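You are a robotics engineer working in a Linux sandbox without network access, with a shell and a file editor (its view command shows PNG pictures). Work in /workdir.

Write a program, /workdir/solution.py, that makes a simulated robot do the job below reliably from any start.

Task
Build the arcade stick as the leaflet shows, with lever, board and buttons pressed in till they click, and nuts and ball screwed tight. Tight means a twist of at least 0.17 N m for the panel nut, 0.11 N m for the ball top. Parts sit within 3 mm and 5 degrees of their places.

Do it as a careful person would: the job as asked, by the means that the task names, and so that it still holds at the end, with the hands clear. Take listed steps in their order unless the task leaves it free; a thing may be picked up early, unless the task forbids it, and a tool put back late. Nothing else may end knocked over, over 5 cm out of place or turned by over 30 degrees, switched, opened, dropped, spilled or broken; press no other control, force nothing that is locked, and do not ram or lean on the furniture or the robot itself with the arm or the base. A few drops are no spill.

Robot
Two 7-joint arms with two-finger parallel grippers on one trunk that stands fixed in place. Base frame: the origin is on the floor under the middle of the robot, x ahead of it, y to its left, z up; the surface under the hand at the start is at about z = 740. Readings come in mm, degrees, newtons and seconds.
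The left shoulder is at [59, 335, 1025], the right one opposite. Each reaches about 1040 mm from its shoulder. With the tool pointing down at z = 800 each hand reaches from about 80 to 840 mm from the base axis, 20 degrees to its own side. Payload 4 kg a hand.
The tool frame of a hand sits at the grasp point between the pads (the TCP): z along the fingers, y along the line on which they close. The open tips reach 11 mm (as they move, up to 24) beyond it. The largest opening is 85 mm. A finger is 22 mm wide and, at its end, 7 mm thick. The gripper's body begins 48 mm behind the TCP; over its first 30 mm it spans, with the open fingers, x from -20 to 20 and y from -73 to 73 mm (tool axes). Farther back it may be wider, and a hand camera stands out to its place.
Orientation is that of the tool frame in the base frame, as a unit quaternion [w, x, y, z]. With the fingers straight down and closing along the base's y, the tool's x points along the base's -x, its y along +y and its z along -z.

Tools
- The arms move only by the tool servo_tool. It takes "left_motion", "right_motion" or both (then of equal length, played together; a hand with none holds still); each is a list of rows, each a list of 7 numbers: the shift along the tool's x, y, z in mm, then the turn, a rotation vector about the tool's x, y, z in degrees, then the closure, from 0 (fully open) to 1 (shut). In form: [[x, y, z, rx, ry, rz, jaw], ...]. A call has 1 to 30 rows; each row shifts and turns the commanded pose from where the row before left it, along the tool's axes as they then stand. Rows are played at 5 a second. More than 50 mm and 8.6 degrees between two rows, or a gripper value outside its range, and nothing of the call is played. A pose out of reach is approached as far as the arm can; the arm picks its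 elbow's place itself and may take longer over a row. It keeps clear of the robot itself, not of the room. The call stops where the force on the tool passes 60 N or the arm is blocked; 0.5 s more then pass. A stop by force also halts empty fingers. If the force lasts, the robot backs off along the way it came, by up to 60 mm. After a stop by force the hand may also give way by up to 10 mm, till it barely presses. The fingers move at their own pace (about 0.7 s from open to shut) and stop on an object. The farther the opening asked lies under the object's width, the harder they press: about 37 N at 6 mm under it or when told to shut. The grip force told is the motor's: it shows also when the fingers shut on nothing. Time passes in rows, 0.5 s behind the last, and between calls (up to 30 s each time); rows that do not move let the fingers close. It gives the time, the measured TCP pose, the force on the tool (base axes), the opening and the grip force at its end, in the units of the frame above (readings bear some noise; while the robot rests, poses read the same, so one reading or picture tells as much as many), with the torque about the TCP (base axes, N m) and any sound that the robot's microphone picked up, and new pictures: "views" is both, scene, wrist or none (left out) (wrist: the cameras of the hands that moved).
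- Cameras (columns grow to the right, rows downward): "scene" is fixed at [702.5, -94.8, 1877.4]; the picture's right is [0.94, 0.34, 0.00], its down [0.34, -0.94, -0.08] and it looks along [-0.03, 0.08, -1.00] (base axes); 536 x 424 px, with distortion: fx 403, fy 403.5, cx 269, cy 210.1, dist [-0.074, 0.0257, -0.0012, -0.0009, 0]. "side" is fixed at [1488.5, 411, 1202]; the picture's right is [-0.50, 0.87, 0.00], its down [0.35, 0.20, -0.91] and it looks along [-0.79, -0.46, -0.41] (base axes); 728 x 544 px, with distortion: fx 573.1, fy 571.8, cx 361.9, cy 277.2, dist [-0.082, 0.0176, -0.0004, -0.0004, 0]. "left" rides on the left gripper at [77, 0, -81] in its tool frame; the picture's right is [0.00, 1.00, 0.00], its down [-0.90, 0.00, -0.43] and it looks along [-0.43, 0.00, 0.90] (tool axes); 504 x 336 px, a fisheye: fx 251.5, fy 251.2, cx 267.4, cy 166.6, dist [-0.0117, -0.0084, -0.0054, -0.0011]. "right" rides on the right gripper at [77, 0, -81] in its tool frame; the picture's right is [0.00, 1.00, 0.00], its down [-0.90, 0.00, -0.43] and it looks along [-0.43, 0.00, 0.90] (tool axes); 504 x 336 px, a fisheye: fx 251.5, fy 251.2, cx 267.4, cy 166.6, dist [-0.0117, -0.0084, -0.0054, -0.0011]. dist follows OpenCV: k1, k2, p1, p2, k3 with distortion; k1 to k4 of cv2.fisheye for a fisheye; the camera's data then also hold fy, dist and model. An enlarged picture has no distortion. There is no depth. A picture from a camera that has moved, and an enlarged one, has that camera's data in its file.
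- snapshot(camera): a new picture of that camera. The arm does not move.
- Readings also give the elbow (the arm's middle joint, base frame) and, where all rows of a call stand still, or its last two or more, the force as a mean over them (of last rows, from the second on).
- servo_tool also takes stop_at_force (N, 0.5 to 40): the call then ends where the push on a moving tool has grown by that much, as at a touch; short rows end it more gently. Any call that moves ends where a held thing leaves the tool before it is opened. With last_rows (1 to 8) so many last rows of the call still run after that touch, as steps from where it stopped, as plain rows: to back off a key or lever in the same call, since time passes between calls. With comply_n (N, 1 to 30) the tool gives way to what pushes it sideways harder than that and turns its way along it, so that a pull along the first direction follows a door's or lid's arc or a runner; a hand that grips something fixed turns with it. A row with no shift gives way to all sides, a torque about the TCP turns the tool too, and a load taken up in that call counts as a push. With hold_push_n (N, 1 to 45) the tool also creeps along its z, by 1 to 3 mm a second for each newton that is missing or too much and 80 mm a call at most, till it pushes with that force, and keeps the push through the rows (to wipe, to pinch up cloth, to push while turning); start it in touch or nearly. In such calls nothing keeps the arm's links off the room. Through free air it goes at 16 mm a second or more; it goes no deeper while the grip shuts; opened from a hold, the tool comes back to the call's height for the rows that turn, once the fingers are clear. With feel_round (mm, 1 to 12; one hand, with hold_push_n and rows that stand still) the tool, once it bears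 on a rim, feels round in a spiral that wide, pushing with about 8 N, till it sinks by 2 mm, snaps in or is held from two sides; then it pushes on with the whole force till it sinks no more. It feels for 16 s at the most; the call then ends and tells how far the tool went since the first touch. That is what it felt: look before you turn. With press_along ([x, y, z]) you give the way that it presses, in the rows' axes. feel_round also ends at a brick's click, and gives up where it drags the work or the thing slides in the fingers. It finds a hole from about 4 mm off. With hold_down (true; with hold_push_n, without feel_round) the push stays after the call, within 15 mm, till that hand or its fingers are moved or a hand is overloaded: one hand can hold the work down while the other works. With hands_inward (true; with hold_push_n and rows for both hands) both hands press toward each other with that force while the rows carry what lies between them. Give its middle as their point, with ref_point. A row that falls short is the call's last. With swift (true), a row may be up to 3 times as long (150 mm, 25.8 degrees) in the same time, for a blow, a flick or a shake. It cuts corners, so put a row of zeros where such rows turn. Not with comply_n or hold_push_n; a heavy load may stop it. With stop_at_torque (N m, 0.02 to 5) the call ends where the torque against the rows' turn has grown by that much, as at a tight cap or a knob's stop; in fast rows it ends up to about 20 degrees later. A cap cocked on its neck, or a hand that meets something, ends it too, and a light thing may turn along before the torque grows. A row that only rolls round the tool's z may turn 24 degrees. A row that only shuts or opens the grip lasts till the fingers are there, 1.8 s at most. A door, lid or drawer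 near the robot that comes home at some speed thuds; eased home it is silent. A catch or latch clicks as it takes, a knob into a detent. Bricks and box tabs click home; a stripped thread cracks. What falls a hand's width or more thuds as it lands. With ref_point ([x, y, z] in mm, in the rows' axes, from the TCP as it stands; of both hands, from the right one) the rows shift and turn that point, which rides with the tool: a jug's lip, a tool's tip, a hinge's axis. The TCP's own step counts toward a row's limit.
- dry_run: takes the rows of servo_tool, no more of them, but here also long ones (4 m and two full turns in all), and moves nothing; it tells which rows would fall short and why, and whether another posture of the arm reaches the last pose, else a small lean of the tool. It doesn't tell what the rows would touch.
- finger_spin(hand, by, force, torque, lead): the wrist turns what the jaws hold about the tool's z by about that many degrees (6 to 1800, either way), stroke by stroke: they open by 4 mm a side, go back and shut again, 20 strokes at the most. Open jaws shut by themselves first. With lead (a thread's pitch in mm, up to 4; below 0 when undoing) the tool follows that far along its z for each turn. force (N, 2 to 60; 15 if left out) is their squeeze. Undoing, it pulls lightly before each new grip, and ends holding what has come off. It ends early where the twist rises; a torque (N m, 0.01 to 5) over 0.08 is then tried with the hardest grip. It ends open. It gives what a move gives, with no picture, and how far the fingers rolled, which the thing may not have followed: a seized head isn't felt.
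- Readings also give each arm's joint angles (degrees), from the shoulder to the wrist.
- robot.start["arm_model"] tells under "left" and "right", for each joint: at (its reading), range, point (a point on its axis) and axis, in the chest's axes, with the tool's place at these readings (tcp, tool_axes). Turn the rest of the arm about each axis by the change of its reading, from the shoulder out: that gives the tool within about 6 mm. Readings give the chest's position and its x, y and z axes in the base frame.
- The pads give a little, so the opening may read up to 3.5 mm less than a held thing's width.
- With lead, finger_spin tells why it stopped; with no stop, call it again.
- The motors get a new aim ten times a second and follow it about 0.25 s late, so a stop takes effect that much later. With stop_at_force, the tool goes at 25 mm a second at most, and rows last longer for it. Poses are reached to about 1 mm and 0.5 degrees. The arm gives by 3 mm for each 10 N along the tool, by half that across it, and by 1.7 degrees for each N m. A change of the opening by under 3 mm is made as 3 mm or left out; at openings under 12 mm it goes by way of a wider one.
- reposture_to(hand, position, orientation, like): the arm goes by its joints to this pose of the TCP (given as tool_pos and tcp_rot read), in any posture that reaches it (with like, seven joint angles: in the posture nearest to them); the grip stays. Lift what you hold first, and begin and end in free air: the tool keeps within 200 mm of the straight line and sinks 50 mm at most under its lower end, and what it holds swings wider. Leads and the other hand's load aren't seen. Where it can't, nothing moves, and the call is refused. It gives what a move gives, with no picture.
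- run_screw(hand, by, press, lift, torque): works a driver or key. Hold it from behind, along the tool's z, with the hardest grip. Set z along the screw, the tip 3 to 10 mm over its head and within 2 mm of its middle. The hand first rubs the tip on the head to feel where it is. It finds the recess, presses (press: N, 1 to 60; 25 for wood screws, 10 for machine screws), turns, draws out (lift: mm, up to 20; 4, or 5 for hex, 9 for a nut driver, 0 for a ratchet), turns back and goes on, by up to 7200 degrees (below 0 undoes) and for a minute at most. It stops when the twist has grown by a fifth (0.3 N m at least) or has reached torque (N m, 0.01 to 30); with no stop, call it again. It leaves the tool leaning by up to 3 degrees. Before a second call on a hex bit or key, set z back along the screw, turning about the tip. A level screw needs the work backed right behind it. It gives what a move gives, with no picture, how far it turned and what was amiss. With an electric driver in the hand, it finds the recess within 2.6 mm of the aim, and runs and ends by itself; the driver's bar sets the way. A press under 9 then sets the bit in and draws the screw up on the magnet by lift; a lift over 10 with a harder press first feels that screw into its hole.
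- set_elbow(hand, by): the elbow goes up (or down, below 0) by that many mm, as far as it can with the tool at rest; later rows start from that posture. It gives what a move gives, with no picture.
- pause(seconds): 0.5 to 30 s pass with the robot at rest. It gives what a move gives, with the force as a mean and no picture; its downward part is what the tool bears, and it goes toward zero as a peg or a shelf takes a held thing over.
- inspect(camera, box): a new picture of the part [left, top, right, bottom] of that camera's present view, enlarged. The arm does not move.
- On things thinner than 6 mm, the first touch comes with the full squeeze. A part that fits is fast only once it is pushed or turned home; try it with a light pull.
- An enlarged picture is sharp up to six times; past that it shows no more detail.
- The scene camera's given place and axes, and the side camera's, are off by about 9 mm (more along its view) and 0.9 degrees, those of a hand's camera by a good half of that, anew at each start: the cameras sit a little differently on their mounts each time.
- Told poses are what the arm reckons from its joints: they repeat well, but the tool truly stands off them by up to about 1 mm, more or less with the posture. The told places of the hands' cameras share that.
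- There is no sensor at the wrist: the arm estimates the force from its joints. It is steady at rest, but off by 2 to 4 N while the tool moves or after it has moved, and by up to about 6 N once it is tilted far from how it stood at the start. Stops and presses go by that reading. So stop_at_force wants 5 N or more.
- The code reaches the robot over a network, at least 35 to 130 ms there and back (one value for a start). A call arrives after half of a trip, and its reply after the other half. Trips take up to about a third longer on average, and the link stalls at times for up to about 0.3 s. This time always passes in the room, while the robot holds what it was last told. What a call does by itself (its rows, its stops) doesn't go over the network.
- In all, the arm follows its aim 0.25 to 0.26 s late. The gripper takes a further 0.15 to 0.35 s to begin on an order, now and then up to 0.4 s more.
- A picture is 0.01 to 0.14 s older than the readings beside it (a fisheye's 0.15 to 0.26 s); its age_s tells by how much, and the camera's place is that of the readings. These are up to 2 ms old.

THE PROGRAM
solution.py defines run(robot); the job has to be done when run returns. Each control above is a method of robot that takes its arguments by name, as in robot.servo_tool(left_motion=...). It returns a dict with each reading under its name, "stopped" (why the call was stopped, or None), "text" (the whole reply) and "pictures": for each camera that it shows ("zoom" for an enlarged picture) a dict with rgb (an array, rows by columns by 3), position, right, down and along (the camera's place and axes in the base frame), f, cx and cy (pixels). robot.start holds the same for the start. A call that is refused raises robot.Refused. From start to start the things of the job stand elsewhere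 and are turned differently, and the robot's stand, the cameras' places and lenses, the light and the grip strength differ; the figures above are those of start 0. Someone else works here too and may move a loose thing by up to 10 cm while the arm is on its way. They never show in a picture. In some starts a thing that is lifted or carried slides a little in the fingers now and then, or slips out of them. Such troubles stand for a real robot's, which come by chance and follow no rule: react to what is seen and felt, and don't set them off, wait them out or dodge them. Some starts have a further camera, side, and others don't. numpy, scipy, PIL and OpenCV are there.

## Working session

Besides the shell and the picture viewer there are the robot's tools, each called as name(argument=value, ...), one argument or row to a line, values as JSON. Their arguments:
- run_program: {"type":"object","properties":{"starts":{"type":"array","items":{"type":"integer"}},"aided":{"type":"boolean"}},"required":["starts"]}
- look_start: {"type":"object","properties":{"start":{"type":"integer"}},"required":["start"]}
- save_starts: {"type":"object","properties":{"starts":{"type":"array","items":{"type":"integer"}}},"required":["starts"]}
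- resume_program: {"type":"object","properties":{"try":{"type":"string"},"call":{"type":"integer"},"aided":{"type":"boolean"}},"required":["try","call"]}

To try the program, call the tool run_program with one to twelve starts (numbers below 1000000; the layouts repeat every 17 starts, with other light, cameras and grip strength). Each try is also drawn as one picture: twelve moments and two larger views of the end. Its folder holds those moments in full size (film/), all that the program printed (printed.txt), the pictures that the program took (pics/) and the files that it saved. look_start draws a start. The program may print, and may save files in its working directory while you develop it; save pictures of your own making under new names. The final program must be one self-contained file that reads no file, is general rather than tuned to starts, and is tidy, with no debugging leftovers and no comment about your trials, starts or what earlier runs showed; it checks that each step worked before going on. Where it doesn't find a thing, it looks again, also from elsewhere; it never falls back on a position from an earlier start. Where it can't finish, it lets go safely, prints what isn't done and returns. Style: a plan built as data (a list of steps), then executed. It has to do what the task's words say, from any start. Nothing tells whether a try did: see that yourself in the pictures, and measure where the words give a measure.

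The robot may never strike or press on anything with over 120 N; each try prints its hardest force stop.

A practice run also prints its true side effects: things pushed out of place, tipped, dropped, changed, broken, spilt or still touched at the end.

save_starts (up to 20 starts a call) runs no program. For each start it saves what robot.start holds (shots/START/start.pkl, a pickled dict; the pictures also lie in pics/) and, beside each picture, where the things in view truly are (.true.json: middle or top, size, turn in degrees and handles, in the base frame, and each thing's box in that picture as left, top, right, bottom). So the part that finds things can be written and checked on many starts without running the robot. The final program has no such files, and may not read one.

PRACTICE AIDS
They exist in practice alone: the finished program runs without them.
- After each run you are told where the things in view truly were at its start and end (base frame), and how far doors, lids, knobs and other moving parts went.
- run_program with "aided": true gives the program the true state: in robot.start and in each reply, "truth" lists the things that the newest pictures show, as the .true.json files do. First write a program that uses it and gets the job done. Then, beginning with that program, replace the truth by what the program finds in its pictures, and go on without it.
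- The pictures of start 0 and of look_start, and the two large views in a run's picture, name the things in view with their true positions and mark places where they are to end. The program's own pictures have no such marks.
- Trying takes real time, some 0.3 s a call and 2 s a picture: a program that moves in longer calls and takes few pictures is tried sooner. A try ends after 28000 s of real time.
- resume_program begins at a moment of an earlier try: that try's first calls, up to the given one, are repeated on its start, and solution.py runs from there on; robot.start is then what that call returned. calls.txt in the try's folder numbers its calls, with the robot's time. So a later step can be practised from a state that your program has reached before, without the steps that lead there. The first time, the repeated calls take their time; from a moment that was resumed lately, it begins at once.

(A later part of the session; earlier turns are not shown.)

```bash
cd /workdir && cat src/j_build.py src/k_plan.py
```

```text
# ---------------------------------------------------------------- building

# entry: the height over its seat at which a part meets its place. home: the height down to which the fingers take it.
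Fit = collections.namedtuple("Fit", "part seat entry home")
TRIES = 6


class Builder(Carrier):
    """Carries out the steps of the plan."""

    # setting the case out

    def case_places(self, fits):
        """Yields places for the case from which all fits are within reach, the best first: (pose, what is in the way)."""
        case, now = self.case, self.case.pose
        others = [t for t in self.loose() if t is not case and t.pose is not None]
        moves = np.array(list(itertools.product(range(-260, 1, 20), range(-100, 301, 20), range(-105, 106, 15))), float)
        goals = np.array([shifted(turned(now, Z * turn, now[:3, 3]), (dx, dy, 0)) for dx, dy, turn in moves])
        cost = np.hypot(*moves[:, :2].T) / 50 + np.abs(moves[:, 2]) / 15 + 4 * moves.any(1)
        shoulders = np.array([hand.arm.shoulder[:2] for hand in self.hands])[:, None]
        for fit in fits:
            far = np.linalg.norm((goals @ fit.seat)[:, :2, 3] - shoulders, axis=2)
            part = next((t for t in others if t.name == fit.part and t.kind is not PANEL), None)
            if part:
                relay = np.linalg.norm(part.middle[:2] - shoulders, axis=2) > 700
                cost += (np.where(far < 690, np.maximum(far - 630, 0) / 30 + np.maximum(380 - far, 0) / 20, np.inf) + 2 * relay).min(0)
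        panel = self.panel
        takes = [way for hand in self.hands for grip in PANEL.grips for way in itertools.islice(
            hand.feasible(holds(panel, grip, [0]), self.bodies(*others), grip.opening), 2)]
        if takes:
            lifted = [flat(0, 0, RIM + 95, 0) @ inverse(panel.pose) @ way.poses[-1] for way in takes]
            spans = np.array([way.hand.arm.span(goals @ T) for way, T in zip(takes, lifted)])
            cost += np.where((spans > 330) & (spans < 700), np.maximum(spans - 640, 0) / 15, np.inf).min(0)
        corners = np.array([(x, y, 0) for x in (-130, 130) for y in (-85, 85)])
        options = []
        for i in np.argsort(cost)[:min(900, np.isfinite(cost).sum())]:
            if min(cv2.pointPolygonTest(self.table, p[:2].tolist(), True) for p in apply(goals[i], corners)) > -35:
                path = [between(now, goals[i], s) for s in np.linspace(0, 1, 8)[1:]]
                swept = self.swept(path, others) if moves[i].any() else []
                if all(t.solid.radius < 70 for t in swept):
                    options.append((cost[i] + sum(2 if t.rest == "lying" else 5 for t in swept), i, swept))
        for _, i, swept in sorted(options, key=lambda option: option[0]):
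            yield goals[i], swept

    def swept(self, path, things):
        """The things that the case comes too near on a path."""
        backs, out = np.array([inverse(T) for T in [self.case.pose] + path]), []
        for thing in things:
            P = np.vstack([apply(T, solid.cloud[::3]) for solid, T in thing.bodies()])
            room = np.linalg.norm(np.maximum(np.abs(placed(backs, P)[..., :2]) - (130, 85), 0), axis=2).min(1)
            if room[1:].min() < min(15, room[0] - 1) or room[-1] < (35 if thing.solid.radius < 70 else 15):
                out.append(thing)
        return out

    def choose_place(self, fits):
        """The best place for the case that the arms can slide it to and work at: (way or None, what is in the way)."""
        now = self.case.pose
        for goal, swept in itertools.islice(self.case_places(fits), 60):
            stays = gap(goal, now) < (1, 1) and gap(goal, now)[1] < 1
            way = None if stays else self.plan_slide(self.case, goal, CASE_PINCHES, swept)
            self.case.pose = goal
            workable = (stays or way) and all(self.fitters(fit, swept) for fit in fits)
            self.case.pose = now
            if workable:
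                return way, swept
        raise Trouble("there is no place for the case within the arms' reach")

    def set_out(self, fits):
        """Slides the case to where the hands reach all of it from above."""
        for _ in range(3):
            way, swept = self.choose_place(fits)
            trace("case", way and (way.hand.name, way.note[:2, 3] - self.case.pose[:2, 3], gap(way.note, self.case.pose)[1]), [t.name for t in swept])
            if way is None:
                return
            path = [between(self.case.pose, way.note, s) for s in np.linspace(0, 1, 8)[1:]]
            reserved = [(Solid(boxes=[box(155, 110, 0, RIM)]), T) for T in path]
            for _ in range(3 * len(swept)):
                blocking = self.swept(path, [t for t in swept if t.pose is not None])
                if blocking:
                    self.stage(blocking[0], self.hands, reserved)
            way = self.plan_slide(self.case, way.note, CASE_PINCHES)
            if way and not self.swept(path, swept):
                self.slide(way, self.case)
                if all(self.fitters(fit) for fit in fits):
                    return
        raise Trouble("the case is not within the arms' reach")

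    # fitting a part

    def part(self, fit):
        """The loose part for a fit: the one in hand, or else the handiest."""
        things = [t for t in self.things if t.name == fit.part and t.seat is None and t.pose is not None]
        if not things:
            raise Trouble(f"the {fit.part} is nowhere to be seen")
        return min(things, key=lambda t: (t in self.loose(), t.rest != "upright", np.linalg.norm(t.middle - self.case.middle)))

    def seating(self, hand, fit, kind, grip, hold, but=()):
        """The best way for a hand to bring a part that is held so down into its place, or None."""
        seats = [(self.case.pose @ fit.seat @ flat(0, 0, fit.home, yaw), 0) for yaw in range(0, 360, kind.period or 30)]
        ways = landings(hold, seats, rise=max(60, fit.entry + 45 - fit.home))
        for way in ways if kind is not PANEL else []:
            way.poses.insert(0, way.poses[0] @ frame(p=-X * kind.solid.radius))
        return self.best_way([hand], ways, grip.opening, but, 180 * (kind in (NUT, BALL)))

    def fitters(self, fit, but=()):
        """The hands that could fit the part."""
        thing = next(t for t in self.things if t.name == fit.part)
        if thing.kind is PANEL:
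            return [way.hand for way in [self.plan_take(thing, fit, self.hands, but)] if way]
        grip = thing.kind.grips[0]
        hold = inverse(backed(tool_pose(grip.point, 0), tip(grip.width) - grip.bite))
        return [hand for hand in self.hands if self.seating(hand, fit, thing.kind, grip, hold, but)]

    def plan_take(self, thing, fit, hands, but=()):
        """The best way to take the thing so that it can be fitted straight away, or None."""
        options = []
        for hand, grip in itertools.product(hands, thing.kind.grips[:None if thing.kind is PANEL else 1]):
            ways = hand.feasible(holds(thing, grip, [0]), self.bodies(thing, *but), grip.opening)
            for way in itertools.islice(ways if thing.rest == "upright" else [], 3):
                down = self.seating(hand, fit, thing.kind, grip, inverse(way.poses[-1]) @ thing.pose, [thing, *but])
                if down:
                    options.append(Way(way.poses, way.cost + down.cost + 2 * hand.parked, grip, hand, way.posture))
                    break
        return cheapest(options)

    def fetch(self, fit):
        """Gets the part into a hand that can fit it. Gives that hand."""
        for _ in range(10):
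            thing = self.part(fit)
            for hand in self.hands:
                if hand.load is thing:
                    return hand
            hands = self.fitters(fit)
            if not hands:
                raise Trouble(f"no arm reaches the place of the {fit.part}")
            way = self.plan_take(thing, fit, hands)
            if way:
                self.take(way, thing)
            else:
                self.stage(thing, hands)
        raise Trouble(f"no arm gets a good hold of the {fit.part}")

    def height(self, hand, fit):
        """How far the load is above its seat, at the fingers."""
        point = hand.grip.point
        return apply(hand.pose @ hand.hold, point)[2] - apply(self.case.pose @ fit.seat, point)[2]

    def bring_over(self, fit):
        """Fetches the part and lines it up over its place. Gives the hand and its pose with the part seated."""
        hand = self.fetch(fit)
        thing = hand.load
        hand.sounds.clear()
        way = self.seating(hand, fit, thing.kind, hand.grip, hand.hold)
        if not way:
            raise Trouble(f"the {fit.part} can't be fitted as it is held")
        seat = inverse(self.case.pose) @ shifted(way.note, -Z * fit.home)
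        self.go(way)
        if thing.kind is not PANEL:
            self.locate_seat(hand, fit.seat[:3, 3] + Z * min(fit.entry, 10))
        taken = hand.hold
        if not self.check_load(hand) or gap(hand.hold, taken)[1] > 12:
            raise Trouble(f"the {fit.part} has shifted in the fingers")
        goal = self.case.pose @ seat @ inverse(hand.hold)
        hand.move(shifted(goal, Z * (fit.entry + 30)))
        hand.move(shifted(goal, Z * (fit.entry + 6)), 10)
        return hand, goal

    def insert(self, fit):
        """Fetches the part and feels it into its place. Gives the hand, which still holds it."""
        hand, goal = self.bring_over(fit)
        for _ in range(4):
            hand.move(shifted(hand.aim, -Z * (self.height(hand, fit) - fit.home + 1)), 3, 1, stop_at_force=7)
            trace("down", self.height(hand, fit), hand.pose[:2, 3] - goal[:2, 3])
            if self.height(hand, fit) > fit.home + 2:
                hand.play([], 10, hold_push_n=9, feel_round=4, press_along=(hand.aim[:3, :3].T @ -Z).tolist())
                trace("felt", self.height(hand, fit), hand.pose[:2, 3] - goal[:2, 3])
            if self.height(hand, fit) < fit.home + 2:
                return hand
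        hand.move(shifted(goal, Z * (fit.entry + 30)))
        raise Trouble(f"the {fit.part} does not go into its place")

    def leave(self, hand, fit, fault=None):
        """Lifts the hand off a part. A fault, or a catch that was heard to come loose, ends the work."""
        hand.move(shifted(hand.aim, Z * HOVER), 12)
        if hand.popped or fault:
            raise Defeat(f"the {fit.part} {fault}" if fault else "a catch has come loose")

    def built_in(self, thing, fit):
        thing.seat, thing.pose = fit.seat, None
        self.case.solid = merged([(self.case.solid, np.eye(4)), (thing.solid, fit.seat)])

    def lay(self, fit):
        """Puts the part in its place, and looks whether it sits there."""
        if fit.part == self.panel.name:
            self.measure_case()
        hand = self.insert(fit)
        thing, seat = hand.load, self.case.pose @ fit.seat
        hand.release(hand.grip.opening)
        self.leave(hand, fit)
        hand.open_to(85)
        for _ in range(2):
            shot = hand.look() if thing is self.panel else hand.look(apply(seat, thing.solid.middle), thing.solid.radius + 20)
            shot.blockers += self.case.bodies()
            T = refine([shot], thing.solid, seat, [2, 2, 2, 0, 0, 1])
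            trace("built", thing.name, agreement(shot, thing.solid, T), T[:3, 3] - seat[:3, 3], hand.sounds, shot=shot, items=[(thing.solid, T)])
            if agreement(shot, thing.solid, T) > CLEAR and gap(T, seat)[0] < 5:
                return self.built_in(thing, fit)
            hand.roll(-math.copysign(60, hand.joints[6]), self.bodies(thing))
        raise Trouble(f"the {fit.part} does not sit in its place")

    def measure_case(self):
        """Looks at the case from above; a hand that holds the panel can't."""
        ways = [Way([tool_pose(self.case.middle + Z * 120 - 30 * heading(yaw), yaw)]) for yaw in range(0, 360, 30)]
        way = self.best_way([hand for hand in self.hands if not hand.parked], ways, 85) or self.best_way(self.hands, ways, 85)
        if way:
            self.go(way)
            way.hand.open_to(85)
            self.locate(way.hand, self.case, 12)

    def click(self, fit, top, opening):
        """Puts the part in and presses on its top, with the fingers so far open, till it clicks."""
        hand = self.insert(fit)
        thing, above = hand.load, self.height(hand, fit)
        hand.release(hand.grip.opening)
        seated = backed(frame(hand.aim[:3, :3], apply(self.case.pose @ fit.seat, Z * top)), tip(opening))
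        for _ in range(3):
            if not hand.clicked:
                hand.move(shifted(seated, Z * (above + 6)), 10)
                hand.open_to(opening)
                hand.press(seated, above)
        self.leave(hand, fit, None if hand.clicked else "does not click")
        self.built_in(thing, fit)

    def screw(self, fit, tight):
        """Sets the part on its thread and turns it down till it takes well over the twist that counts as tight."""
        hand = self.insert(fit)
        thing, above = hand.load, self.height(hand, fit)
        seated, turns, twist = shifted(hand.pose, -Z * above), 0.0, 0.0
        thing.pose, hand.load = hand.pose @ hand.hold, None
        for _ in range(8):
            made, twist = hand.spin(1080, 2.5 * tight)
            turns += made
            if twist >= tight:
                break
            hand.open_to(hand.grip.opening)
            hand.move(frame(hand.aim[:3, :3], seated[:3, 3] + Z * max(0, above - turns * PITCH - 1)))
        hand.open_to(hand.grip.opening)
        self.leave(hand, fit, "does not screw tight" if twist < tight else "jams" if turns * PITCH < above - 3 else None)
        self.built_in(thing, fit)

    def crown(self, fit, tight):
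        """Lets the ball down onto the shaft, runs it down its thread between barely touching fingers, and tightens it.

        A firm grip on the turning ball would prise the lever out of its clips.
        """
        hand, seated = self.bring_over(fit)
        thing, width = hand.load, hand.grip.width
        if hand.move(shifted(seated, Z * fit.home), 2, 3, stop_at_force=7)["stopped"]:
            hand.move(shifted(seated, Z * (fit.entry + 30)))
            raise Trouble(f"the {fit.part} does not go into its place")
        hand.release(hand.grip.opening)
        centre, above = np.r_[apply(self.case.pose @ fit.seat, 0 * Z)[:2], seated[2, 3]], fit.home - 2.0

        def touch(short):
            hand.open_to(width + 4.5)
            hand.wind_back(short)
            hand.move(tool_pose(centre + Z * above, bearing(hand.aim[:3, 0])), 2, 1)
            hand.open_to(width - 1)

        hand.move(tool_pose(centre + Z * above, bearing(hand.aim[:3, 0])), 2)
        for strokes in (7, 3, 3, 3):
            for _ in range(strokes):
                touch(160)
                hand.twist(320)
                above = max(0.0, above - PITCH)
            touch(100)
            twist = hand.spin(60, 2.2 * tight, force=3)[1]
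            if twist >= tight:
                break
        hand.open_to(hand.grip.opening)
        self.leave(hand, fit, "does not screw tight" if twist < tight else None)
        self.built_in(thing, fit)

    # carrying on after trouble

    def attempt(self, step):
        """Carries out a step; after trouble, empties the hands, looks afresh and tries again."""
        for tries in range(TRIES):
            try:
                if tries:
                    self.clear_hands()
                if tries and self.table is not None:
                    self.take_stock()
                return step.action(self, *step.arguments)
            except (Trouble, self.robot.Refused) as trouble:
                print(f"{step.what}: {trouble}")
                trace("TROUBLE", step.what, trouble)
        raise Defeat(f"it went wrong {TRIES} times")

    def withdraw(self):
        """Lets go of anything still held and takes the hands away from the work."""
        for action in (self.clear_hands, *[functools.partial(self.park, hand) for hand in self.hands]):
            try:
                action()
            except (Trouble, self.robot.Refused) as trouble:
                print(f"withdraw the hands: {trouble}")


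# ---------------------------------------------------------------- the plan

Step = collections.namedtuple("Step", "what action arguments")


def fit_at(part, place, height, entry, home):
    return Fit(part, flat(*place, height, 0), entry, home)


# The leaflet's steps: how, which part goes where in the case, and the figures that the action needs.
FITTINGS = [
    (Builder.click, fit_at("lever", LEVER_AT, FLOOR, 8, 3.5), 32.5, 30),
    (Builder.click, fit_at("board", BOARD_AT, 13.5, 6, 2), 13, 18),
    (Builder.lay, fit_at("panel", (0, 0), RIM, 46, 0)),
    *[(Builder.screw, fit_at("nut", stud, DECK, 12, 6), 0.17) for stud in STUDS],
    *[(Builder.click, fit_at(colour + " button", hole, DECK - 27, 27, 13), 34, 0)
      for colour, holes in BUTTON_HOLES.items() for hole in holes],
    *[(Builder.click, fit_at("small button", hole, DECK - 27, 27, 13), 34, 0) for hole in SMALL_HOLES],
    (Builder.lay, fit_at("sleeve", LEVER_AT, 43.5, 53, 0)),
    (Builder.lay, fit_at("dust cover", LEVER_AT, DECK, 42, 0)),
    (Builder.crown, fit_at("ball", LEVER_AT, 103.2, 10.5, 6.6), 0.11),
]
PLAN = [
    Step("find the parts", Builder.get_bearings, []),
    Step("set the case out", Builder.set_out, [[fit for _, fit, *_ in FITTINGS]]),
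    *[Step(f"fit the {fit.part}", action, [fit, *figures]) for action, fit, *figures in FITTINGS],
    Step("put the leaflet back", Builder.restore_easel, []),
]


def run(robot):
    builder, left = Builder(robot), list(PLAN)
    try:
        while left:
            builder.attempt(left[0])
            left.pop(0)
            check(builder, f"s{len(PLAN) - len(left)}")
    except Defeat as defeat:
        print(f"Stopped at '{left[0].what}': {defeat}. Not done: {', '.join(step.what for step in left)}.")
    builder.withdraw()
```

```bash
cd /workdir && cat src/f_hand.py src/h_bench.py
```

```text
# ---------------------------------------------------------------- the hands

SPAN = (262.0, 726.0)
STAND = 125.0
PUSH = 50.0


class Trouble(Exception):
    """A step didn't go as it should; it may after a fresh look."""


class Defeat(Exception):
    """Something went wrong that the hands can't mend."""


def tip(opening):
    """How far the fingertips reach beyond the TCP."""
    return math.sqrt(57 ** 2 - (opening / 2 - 5.5) ** 2) - 32.8


def hand_spheres(opening):
    """The gripper and its camera as spheres (x, y, z, r) in the tool frame."""
    h, t = opening / 2, tip(opening)
    half = [(x, h + 1, t - 1, 1) for x in (-10, 10)] + [(x, h + 6, t - 1, 1) for x in (-10, 10)]
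    half += [(x, h + 3.5, t - z, 3.5) for x in (-7.5, 0, 7.5) for z in (3.5, 11, 19, 27, 34)]
    half += [(x, h + 9, t - z, 4) for x in (-4, 4) for z in (10, 19, 28)]
    half += [(x, h + y, t - 48, 11) for x in (-7, 7) for y in (7, 17)]
    half += [(x, 44 + opening / 5.3, -70, 13) for x in (-6, 6)]
    half += [(0, 22, -68, 20), (-41, 10, -84, 16), (52, 25, -131, 23)]
    rest = [(0, 0, -68, 20), (80, 0, -87, 25), (50, 0, -100, 22), (0, 0, -100, 41), (0, 0, -130, 43)]
    rest += [(0, 0, z, 48) for z in (-165, -205, -245, -280)]
    return np.array(half + [(x, -y, z, r) for x, y, z, r in half] + rest, float)


def gripper(opening):
    """What the fingers hide from the hand's camera."""
    h, t = opening / 2, tip(opening)
    side = [((-11, h, t - 38), (11, h + 7.5, t)), ((-8, h, t - 38), (8, h + 13, t - 8)), ((-19.5, h - 2, t - 62), (19.5, h + 30, t - 38))]
    other = [((a[0], -b[1], a[2]), (b[0], -a[1], b[2])) for a, b in side]
    return Solid(boxes=side + other + [((-20, -60, -100), (20, 60, -48))])


def placed(poses, spheres):
    return np.einsum("...ij,nj->...ni", poses[..., :3, :3], spheres[:, :3]) + poses[..., None, :3, 3]


class Way:
    """Tool poses that follow each other, the first in free air; note says what they are for."""

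    def __init__(self, poses, cost=0.0, note=None, hand=None, posture=None):
        self.poses, self.cost, self.note, self.hand, self.posture = poses, cost, note, hand, posture


def cheapest(ways):
    return min((way for way in ways if way), key=lambda way: way.cost, default=None)


class Hand:
    def __init__(self, robot, name, readings):
        self.robot, self.name, self.readings = robot, name, readings
        chest = frame(np.array(readings["chest axes"], float).T, readings["chest position"])
        self.arm = Kinematics(readings["arm_model"][name], chest)
        self.opening = min(85.0, self.width)
        self.load = self.hold = self.grip = self.source = None
        self.lens = readings["pictures"][name]
        self.mount = inverse(self.pose) @ Shot(self.lens).told
        self.fix = np.eye(4)
        self.aim, self.parked, self.sounds = self.pose, False, []

    # readings

    def read(self, key):
        return self.readings[f"{self.name}_{key}"]

    @property
    def pose(self):
        w, x, y, z = self.read("tcp_rot")
        return frame(Rotation.from_quat([x, y, z, w]).as_matrix(), self.read("tool_pos"))

    @property
    def joints(self):
        return np.array(self.read("joint angles"), float)

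    @property
    def force(self):
        return np.array(self.read("ft_force"), float)

    @property
    def width(self):
        return float(self.read("width"))

    @property
    def clicked(self):
        """Whether the last catch that was heard went home and not loose."""
        return re.findall("snap|click|pop", " ".join(self.sounds))[-1:] in (["snap"], ["click"])

    @property
    def popped(self):
        return "pop" in " ".join(self.sounds) and not self.clicked

    # what it can do

    def spheres(self):
        """The hand's spheres with points all over its load."""
        own = hand_spheres(min(85.0, self.width))
        if self.load is None:
            return own
        cloud = self.load.solid.cloud
        axes = [np.linspace(a, b, 2 + int((b - a) / 25)) for a, b in zip(cloud.min(0), cloud.max(0))]
        points = np.vstack([cloud[::1 + len(cloud) // 50], list(itertools.product(*axes))])
        points = points[self.load.solid.distance(points) < 1]
        return np.vstack([own, np.c_[apply(self.hold, points), np.zeros(len(points))]])

    def arm_room(self, points, bodies):
        s = np.linspace(0.1, 1, 10)[:, None]
        links = np.concatenate([points[:, None, a] + s * (points[:, None, b] - points[:, None, a]) for a, b in ((1, 3), (3, 5))], 1)
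        radii = np.r_[[54] * 9, 64, [50] * 9, 58]
        return np.minimum(clearance(bodies, links, radii), (links[..., 2] - radii).min(1) - TABLE)

    def feasible(self, ways, bodies, opening, roll=0):
        """Yields the ways that the arm can follow clear of the bodies, about the cheapest first."""
        ways = [w for w in ways if all(SPAN[0] < s < SPAN[1] for s in self.arm.span(np.array(w.poses)))]
        if not ways:
            return
        spheres, goals = hand_spheres(opening), np.array([w.poses for w in ways])
        spheres = np.vstack([spheres @ flat(0, 0, 0, a) for a in np.linspace(-roll, roll, 1 + 2 * math.ceil(roll / 30))])
        centres, radii = placed(goals, spheres), spheres[:, 3]
        free = ((centres[..., 2] - radii).min((1, 2)) > TABLE + 0.5) & ((centres[..., 0] - radii).min((1, 2)) > STAND)
        room = np.full(len(ways), -1.0)
        room[free] = clearance(bodies, centres[free], radii).min(1)
        stretch = np.maximum(self.arm.span(goals).max(1) - 670, 0)
        cost = np.array([w.cost for w in ways]) + 12 / (1 + np.maximum(room, 0)) + stretch / 20
        order = [i for i in np.argsort(cost, kind="stable") if room[i] > 0]
        for first in range(0, len(order), 16):
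            batch = np.array(order[first:first + 16])
            index, Q = self.arm.postures(goals[batch, -1])
            index, extra = batch[index], np.zeros(len(Q))
            for k in reversed(range(goals.shape[1])):
                if not len(Q):
                    break
                Q, good = self.arm.solve(goals[index, k], Q)
                points, slack = self.arm.chain(Q)[1], self.arm.slack(Q)
                room = self.arm_room(points, bodies)
                extra = np.maximum(extra, 20 / (3 + np.maximum(room, 0)) + 20 / np.maximum(slack, 1))
                good &= (room > 0) & (slack > 5) & (np.abs(Q[:, 6]) < max(45, 170 - roll))
                index, Q, extra = index[good], Q[good], extra[good]
            total = cost[index] + extra + np.abs(Q[:, 2]) / 60 + np.abs(Q - self.joints).max(1) / 90
            ranked = np.argsort(total)
            for i in ranked[np.sort(np.unique(index[ranked], return_index=True)[1])]:
                yield Way(ways[index[i]].poses, total[i], ways[index[i]].note, self, Q[i])

    def route(self, goal, bodies):
        """Postures that lead to the goal clear of the bodies: lifting the arm at the shoulder, or else by a detour."""
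        spheres = self.spheres()

        def room(Q):
            T, points, _ = self.arm.chain(Q)
            centres, radii = placed(T, spheres), spheres[:, 3]
            return np.min([clearance(bodies, centres, radii), (centres[..., 2] - radii).min(1) - TABLE,
                           self.arm_room(points, bodies) + 10], 0)

        def clear(a, b, need):
            return self.arm.slack(b) > 3 and room(np.linspace(a, b, 2 + int(np.abs(b - a).max() / 2.5))).min() >= need

        ends, lifts = room([self.joints, goal]).min() - 1.5, (0, 5, 10, 18, 30, 45, 60)
        pairs = sorted(itertools.product(lifts, lifts), key=lambda pair: sum(pair) + 4 * np.count_nonzero(pair))
        plain = [-np.outer(pair, np.eye(7)[1]) for pair in pairs]
        detours = np.random.default_rng(0).uniform(-1, 1, (300, 2, 7)) * (25, 25, 15, 25, 15, 25, 0) - 15 * np.eye(7)[1]
        detours = sorted(detours, key=np.linalg.norm)
        for need, (up, down) in itertools.product((min(15, ends), min(5, ends - 1)), plain + detours):
            stops = [self.joints, self.joints + up, goal + down, goal]
            if all(clear(stops[i], stops[i + 1], need) for i in (2, 0, 1)):
                return stops
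        raise Trouble(f"the {self.name} arm finds no free way")

    # moving

    def call(self, control, **arguments):
        reply = getattr(self.robot, control)(**arguments)
        self.readings.update({key: value for key, value in reply.items() if key != "pictures"})
        self.sounds += [reply["heard"]] if reply.get("heard") else []
        if self.load and "left the tool" in (reply["stopped"] or ""):
            self.aim = self.pose
            self.play([], 4)
        if self.load and self.width < 2.5:
            thing, self.load, self.aim = self.load, None, self.pose
            thing.pose = None
            raise Trouble(f"the {thing.name} has slipped out of the fingers")
        return reply

    def travel(self, posture, pose, bodies):
        """Goes by the joints to a posture, whose tool pose is given."""
        stops, self.parked = self.route(posture, bodies), False
        vias = []
        for a, b in zip(stops, stops[1:]):
            pieces = math.ceil(np.abs(b - a)[:6].max() / 55)
            vias += [a + (b - a) * (i + 1) / pieces for i in range(pieces)]
        vias = vias[:-1] + [posture]
        for q in vias:
            T = pose if q is posture else self.arm.chain(q)[0][0]
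            x, y, z, w = Rotation.from_matrix(T[:3, :3]).as_quat().tolist()
            reply = self.call("reposture_to", hand=self.name, position=T[:3, 3].tolist(), orientation=[w, x, y, z],
                              like=q.tolist())
            self.aim = self.pose if reply["stopped"] else T
            if reply["stopped"]:
                raise Trouble(f"the {self.name} arm stopped on its way: {reply['stopped']}")

    def play(self, poses, still=0, **options):
        """Goes through the poses, a row each, and stays for some rows more."""
        jaw = 1 - self.opening / 85
        steps = [inverse(a) @ b for a, b in zip([self.aim] + poses, poses)]
        rows = [[*S[:3, 3].tolist(), *rotvec(S).tolist(), jaw] for S in steps] + [[0.0] * 6 + [jaw]] * still
        for first in range(0, len(rows), 30):
            reply = self.call("servo_tool", **{self.name + "_motion": rows[first:first + 30]}, **options)
            if reply["stopped"]:
                break
        self.aim = self.pose if reply["stopped"] or "hold_push_n" in options else ([self.aim] + poses)[-1]
        return reply

    def move(self, goal, pace=20.0, still=0, **options):
        """A straight move of pace mm a row."""
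        shift, turn = gap(self.aim, goal)
        return self.play(glide(self.aim, goal, max(1, math.ceil(max(shift, 3.5 * turn) / pace))), still, **options)

    def press(self, seated, above):
        """Comes down on a part that stands so far above its seat, and pushes ever harder till it clicks.

        The arm gives sideways under load; the aim is corrected for that, so that the push stays straight.
        """
        self.move(shifted(seated, Z * (above + 6)), 10, 2)
        rest = self.force
        self.move(shifted(seated, -Z * 2), 3, 1, stop_at_force=7)
        trace("touch", self.pose[:3, 3] - seated[:3, 3])
        for _ in range(14):
            felt, drift = self.force - rest, (self.pose - seated)[:3, 3]
            if self.clicked or felt[2] > PUSH - 2:
                break
            aside = np.clip(0.25 * felt - 0.5 * drift, -3, 3) * (1, 1, 0)
            if self.move(shifted(self.aim, aside - Z * np.clip(0.3 * (PUSH - felt[2]), 1.5, 5)), 2.5, 3)["stopped"]:
                break
        trace("pressed", self.force - rest, (self.pose - seated)[:3, 3], self.sounds)
        if not self.clicked:
            self.play([], 15, hold_push_n=45)
            trace("leaned", self.force - rest, (self.pose - seated)[:3, 3], self.sounds)
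            self.play([], 10, hold_push_n=1)
        self.move(shifted(seated, Z * 10), 5)

    def twist(self, by):
        """Rolls the tool about its own axis, clockwise as seen from above."""
        rows = max(1, math.ceil(abs(by) / 23))
        return self.play([self.aim @ flat(0, 0, 0, by * (i + 1) / rows) for i in range(rows)])

    def wind_back(self, to):
        """Twists till the last joint stands so many degrees short of the middle of its range."""
        self.twist(-to - self.joints[6] * self.arm.roll_sense)

    def spin(self, by, torque, **options):
        """Screws on what is between the fingers. Gives the turns made, and the twist that it took in the end, if any."""
        reply = self.call("finger_spin", hand=self.name, by=by, lead=PITCH, torque=torque, **options)
        self.aim, self.opening, why = self.pose, self.width, reply["stopped"] or ""
        slipped = re.search(r"at about ([0-9.]+) N m", why)
        trace("spun", reply["fingers rolled"], why, self.sounds)
        return reply["fingers rolled"] / 360, float(slipped[1]) if slipped else torque if "torque asked" in why else 0.0

    def roll(self, by, bodies):
        """Turns the last joint alone."""
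        self.travel(self.joints + by * np.eye(7)[6], self.aim @ flat(0, 0, 0, by * self.arm.roll_sense), bodies)

    def open_to(self, opening):
        self.opening = float(np.clip(opening, 0, 85))
        return self.play([], 1)

    def release(self, opening):
        """Leaves the load where it is."""
        self.load.pose, self.load = self.pose @ self.hold, None
        self.open_to(opening)

    def look(self, P=None, half=60.0):
        """A picture from the hand's camera: the whole view, or what lies within half mm of P, enlarged."""
        self.play([], 1)
        if P is None:
            shot = Shot(self.call("snapshot", camera=self.name)["pictures"][self.name], self.fix)
        else:
            whole = Shot(self.lens)
            whole.pose = self.pose @ self.mount @ self.fix
            r = np.clip(half * whole.scale(P), 30, whole.size.min() / 2 - 1)
            uv = np.clip(whole.project(P), r, whole.size - r - 1)
            picture = self.call("inspect", camera=self.name, box=np.r_[uv - r, uv + r].round().astype(int).tolist())
            shot = Shot(picture["pictures"]["zoom"], self.fix)
            shot = Shot(reduced(picture["pictures"]["zoom"], min(1.0, 3.0 / shot.scale(P))), self.fix)
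        shot.blockers = [(gripper(self.width), self.pose)] + (self.load.bodies(self.pose @ self.hold) if self.load else [])
        return shot


# ---------------------------------------------------------------- what lies where

HOVER = 70.0
WRIST_SPREAD, SCENE_SPREAD = np.array([3, 3, 5, 0.4, 0.4, 0.4]), np.array([6, 6, 10, 0.7, 0.7, 0.7])
UNSEEN = [(Solid(boxes=[((250, -650, TABLE), (1200, 300, 1010))]), np.eye(4))]


class Bench:
    """The two hands, the things on the table, and the cameras that tell where these are."""

    def __init__(self, robot):
        self.robot, readings = robot, dict(robot.start)
        self.hands = [Hand(robot, name, readings) for name in ("left", "right")]
        self.things = kit()
        self.leaflet, self.case, self.panel = self.things[:3]
        self.scene_fix, self.overview, self.table = np.eye(4), None, None
        self.leaflet_home = None

    def bodies(self, *but):
        """What stands in the way."""
        if self.leaflet.pose is None:
            return UNSEEN
        but += tuple(hand.load for hand in self.hands)
        return [body for thing in self.things if thing.pose is not None and thing not in but for body in thing.bodies()]

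    # getting about

    def best_way(self, hands, ways, opening, but=(), roll=0):
        return cheapest(next(hand.feasible(ways, self.bodies(*but), opening, roll), None) for hand in hands)

    def park(self, hand):
        """Puts a hand aside, out of the other's way and of the scene camera's sight."""
        if not hand.parked:
            side = 1 if hand.name == "left" else -1
            way = next(hand.feasible([Way([tool_pose((270, side * 630, 1110), side * 55)])], [], 85))
            hand.travel(way.posture, way.poses[0], self.bodies())
            hand.parked = True

    def go(self, way):
        """Takes a way's hand to where the way begins."""
        for other in self.hands:
            if other is not way.hand:
                self.park(other)
        way.hand.travel(way.posture, way.poses[0], self.bodies())

    # the scene camera

    def photograph(self):
        for hand in self.hands:
            self.park(hand)
        whole = self.robot.snapshot(camera="scene")["pictures"]["scene"]
        size = np.array(whole["rgb"].shape[1::-1])
        tile = size // 3 + 6
        corners = [(size - tile) * ij // 2 for ij in np.ndindex(3, 3)]
        self.overview = [whole] + [self.robot.inspect(camera="scene", box=np.r_[c, c + tile].tolist())["pictures"]["zoom"]
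                                   for c in corners]

    def table_view(self, floor=TABLE):
        """The last overview as seen straight down, with what is out of the arms' reach hidden."""
        whole, *tiles = [Shot(picture, self.scene_fix) for picture in self.overview]
        view = top_view(whole, tiles, (170, -700), (1250, 620), floor)
        P = view.on_plane(np.dstack(np.meshgrid(*map(np.arange, view.size))), floor)
        reach = np.min([np.hypot(*(P - hand.arm.shoulder)[..., :2].T).T for hand in self.hands], 0)
        view.hide(((reach > 1120) | (P[..., 0] < 190)).astype(np.uint8))
        return view

    def loose(self):
        return [thing for thing in self.things if thing.seat is None and thing not in [hand.load for hand in self.hands]]

    def missing(self):
        return [thing for thing in self.loose() if thing.pose is None]

    def survey(self):
        """Finds the loose things in the last overview: on the table, or else in or on the case."""
        found = identify(self.table_view(), self.loose())
        for thing in self.loose():
            thing.pose = found.get(thing, thing.pose if thing in (self.leaflet, self.case) else None)
        small = [thing for thing in self.missing() if thing.kind is not PANEL]
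        if small and self.case.pose is not None:
            floor = TABLE + (FLOOR if self.panel.seat is None else DECK)
            view = self.table_view(floor)
            view.hide(1 - silhouette(view, CASE.solid, self.case.pose))
            for thing in self.things:
                if thing.seat is not None and thing.name in [t.name for t in small]:
                    view.hide(silhouette(view, thing.solid, self.case.pose @ thing.seat))
            for thing, T in identify(view, small, floor).items():
                thing.pose = T
        trace("survey", [t.name for t in self.missing()], report_moves(self))

    def look_round(self):
        """Looks for missing things with the hands' cameras, from one place after another."""
        for x, y in itertools.product((320, 560, 800), (-330, 0, 330)):
            ways = [Way([tool_pose((x, y, TABLE + height), yaw, lean)], height / 20 + lean / 12)
                    for height in (200, 340) for yaw in range(0, 360, 45) for lean in (0, 25)]
            way = self.missing() and self.best_way(self.hands, ways, 85)
            if way:
                self.go(way)
                way.hand.open_to(85)
                shot = way.hand.look()
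                shot.hide(silhouette(shot, gripper(85), way.hand.pose))
                view = top_view(shot, [], (x - 300, y - 300), (x + 300, y + 300), TABLE)
                for thing in self.loose():
                    if thing.pose is not None and thing is not self.leaflet:
                        view.hide(silhouette(view, thing.solid, thing.pose, 3.0))
                for thing, T in identify(view, self.missing()).items():
                    thing.pose = T
                trace("look round", x, y, [t.name for t in self.missing()], shot=view, items=[(t.solid, t.pose) for t in self.loose() if t.pose is not None])

    def take_stock(self):
        """Finds all loose things afresh; looks again, and from elsewhere, for those that don't show."""
        for _ in range(2):
            self.photograph()
            self.survey()
            if not self.missing():
                return
        self.look_round()
        if self.missing():
            raise Trouble(f"the {self.missing()[0].name} is nowhere to be seen")

    # the cameras' true places

    def calibrate(self, hand):
        """Finds how the hand's camera sits, by looking at standing buttons from all round. Gives where these are."""
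        marks = [t for t in self.things if t.kind is BUTTON and t.pose is not None and t.rest == "upright"]
        if len(marks) < 3:
            raise Trouble("too few buttons show")
        P = np.array([apply(t.pose, CAP) for t in marks])
        crowd = np.exp(-(np.linalg.norm(P[:, None] - P, axis=2) / 150) ** 2).sum(1)
        ways = [Way([tool_pose(p + Z * height, yaw) for height in (125, 34)], 6 * (t.colour == "yellow") - 2 * crowd[i], i)
                for i, (t, p) in enumerate(zip(marks, P)) for yaw in range(0, 360, 45)]
        way = self.best_way([hand], ways, 85, roll=125)
        if not way:
            raise Trouble(f"the {hand.name} camera gets no view of the buttons")
        self.go(way)
        hand.open_to(85)
        shots = []
        for by in (-120, 120, 120):
            hand.roll(by, self.bodies())
            shots.append(hand.look())
        hand.fix, P, _ = adjust_camera(mark_sightings(shots, marks, P, 50), P, 25.0, WRIST_SPREAD)
        for height, rolls in ((125, (0, -120, -120)), (34, (0, 120, 120))):
            hand.move(frame(hand.aim[:3, :3], P[way.note] + Z * height))
            for by in rolls:
                if by:
                    hand.roll(by, self.bodies())
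                shots.append(hand.look(P[way.note], 35))
        hand.move(backed(hand.aim, 90))
        for reach in (12, 4, 3):
            seen = mark_sightings(shots, marks, P, reach)
            hand.fix, P, misses = adjust_camera(seen, P, 25.0, WRIST_SPREAD)
        count = np.bincount([i for (_, i, _), miss in zip(seen, misses) if miss < 4], minlength=len(marks))
        trace("calibrated", hand.name, count, way.note, np.median(misses), hand.fix[:3, 3], rotvec(hand.fix))
        if count[way.note] < 5:
            raise Trouble(f"the {hand.name} camera's views of a button don't agree")
        return [(thing, p) for thing, p, n in zip(marks, P, count) if n > 1]

    def get_bearings(self):
        """Finds all things and how the three cameras sit."""
        for hand in self.hands:
            hand.move(shifted(hand.aim, Z * max(0, 1070 - hand.pose[2, 3])), 30)
        self.photograph()
        self.survey()
        marks = [mark for hand in self.hands for mark in self.calibrate(hand)]
        scene = Shot(self.overview[0])
        seen = [(scene, i, scene.project(apply(thing.pose, CAP))) for i, (thing, _) in enumerate(marks)]
        self.scene_fix = adjust_camera(seen, np.array([p for _, p in marks]), 0.1, SCENE_SPREAD)[0]
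        self.survey()
        if self.missing():
            self.take_stock()
        feet = [apply(T, solid.cloud) for solid, T in self.bodies(self.leaflet)]
        self.table = cv2.convexHull(np.float32(np.vstack(feet)[:, :2]))

    # the hands' cameras

    def locate(self, hand, thing, reach=25.0):
        """Measures a thing that rests on the table from where the hand stands."""
        solid = thing.solid
        shot = hand.look(thing.middle, solid.radius + reach + 8) if solid.radius < 70 else hand.look()
        period = 360 if thing.rest == "lying" else thing.kind.period
        turns = np.arange(-2, 3) * 2 if solid.radius > 70 else wrap(np.arange(0, period, 7.5), period) if period else [0]
        poses = [turned(thing.pose, Z * a, thing.middle) for a in turns]
        score, T = fit_resting(shot, solid, poses, reach, len(poses) > 1, 5)
        if score < CLEAR or thing.kind is BUTTON and colour_share(shot, thing, T) < 0.3:
            trace("lost", thing.name, score, shot=shot, items=[(solid, T)])
            raise Trouble(f"the {thing.name} is not where it was")
        if solid.radius > 70:
            T = refine([shot], solid, T, [3, 3, 3, 0, 0, 1])
        trace("locate", thing.name, score, T[:3, 3] - thing.pose[:3, 3], gap(T, thing.pose)[1], shot=shot, items=[(solid, T)])
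        thing.pose = shifted(T, Z * (thing.pose[2, 3] - T[2, 3]))
        return T

    def locate_seat(self, hand, point):
        """Measures the case, most exactly round this point of it."""
        case = self.case
        T = self.locate(hand, case, 12)
        P = apply(T, point)
        shot = hand.look(P, 50)
        T = refine([shot], case.solid, T, [1, 1, 0, 0, 0, 0.05], pivot=P)
        trace("seat", agreement(shot, case.solid, T), apply(T, point) - P, T[:2, 3], bearing(T[:3, 0]), shot=shot, items=[(case.solid, T)])
        case.pose = shifted(T, Z * (TABLE - T[2, 3]))

    def check_load(self, hand):
        """Measures how the held thing sits between the fingers. Tells whether it was seen well."""
        solid, T = hand.load.solid, hand.pose @ hand.hold
        large = solid.radius > 70
        shot = hand.look() if large else hand.look(apply(T, solid.middle), solid.radius + 14)
        shot.blockers = shot.blockers[:1]
        axes, grip = hand.pose[:3, :3], apply(T, hand.grip.point)
        poses = [turned(T, axes[:, 1] * a, grip) for a in ([0] if solid.sphere else np.array([0, -1, 1, -2, 2]) * (3 if large else 8))]
        found = search(shot, solid, poses, 8, (X, Y) if large else (axes[:, 1], axes[:, 2]))
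        freedom = [3, 2, 3, 3, 4, 3] if large else [1, 0.5, 4, 0, 0, 0] if solid.sphere else [1, 0.5, 4, 1, 5, 1]
        fits = [refine([shot], solid, start, freedom, axes, grip) for start in [T] + [T for _, T in found[:2]]]
        scores = [agreement(shot, solid, T) for T in fits]
        best = int(np.argmax(np.add(scores, [0.05, 0, 0][:len(scores)])))
        seen, ray = fits[best], grip - shot.eye
        sunk = (apply(seen, hand.grip.point) - grip) @ axes[:, 2]
        if abs(sunk) < 2.5:
            seen = shifted(seen, -sunk * (axes[:, 2] if large else ray / (ray @ axes[:, 2])))
        hold = inverse(hand.pose) @ seen
        trace("load", hand.load.name, np.array(scores), sunk, apply(hold, hand.grip.point) - apply(hand.hold, hand.grip.point), rotvec(hold @ inverse(hand.hold)), shot=shot, items=[(solid, fits[best])])
        if scores[best] > CLEAR:
            hand.hold = hold
        return scores[best] > CLEAR
```

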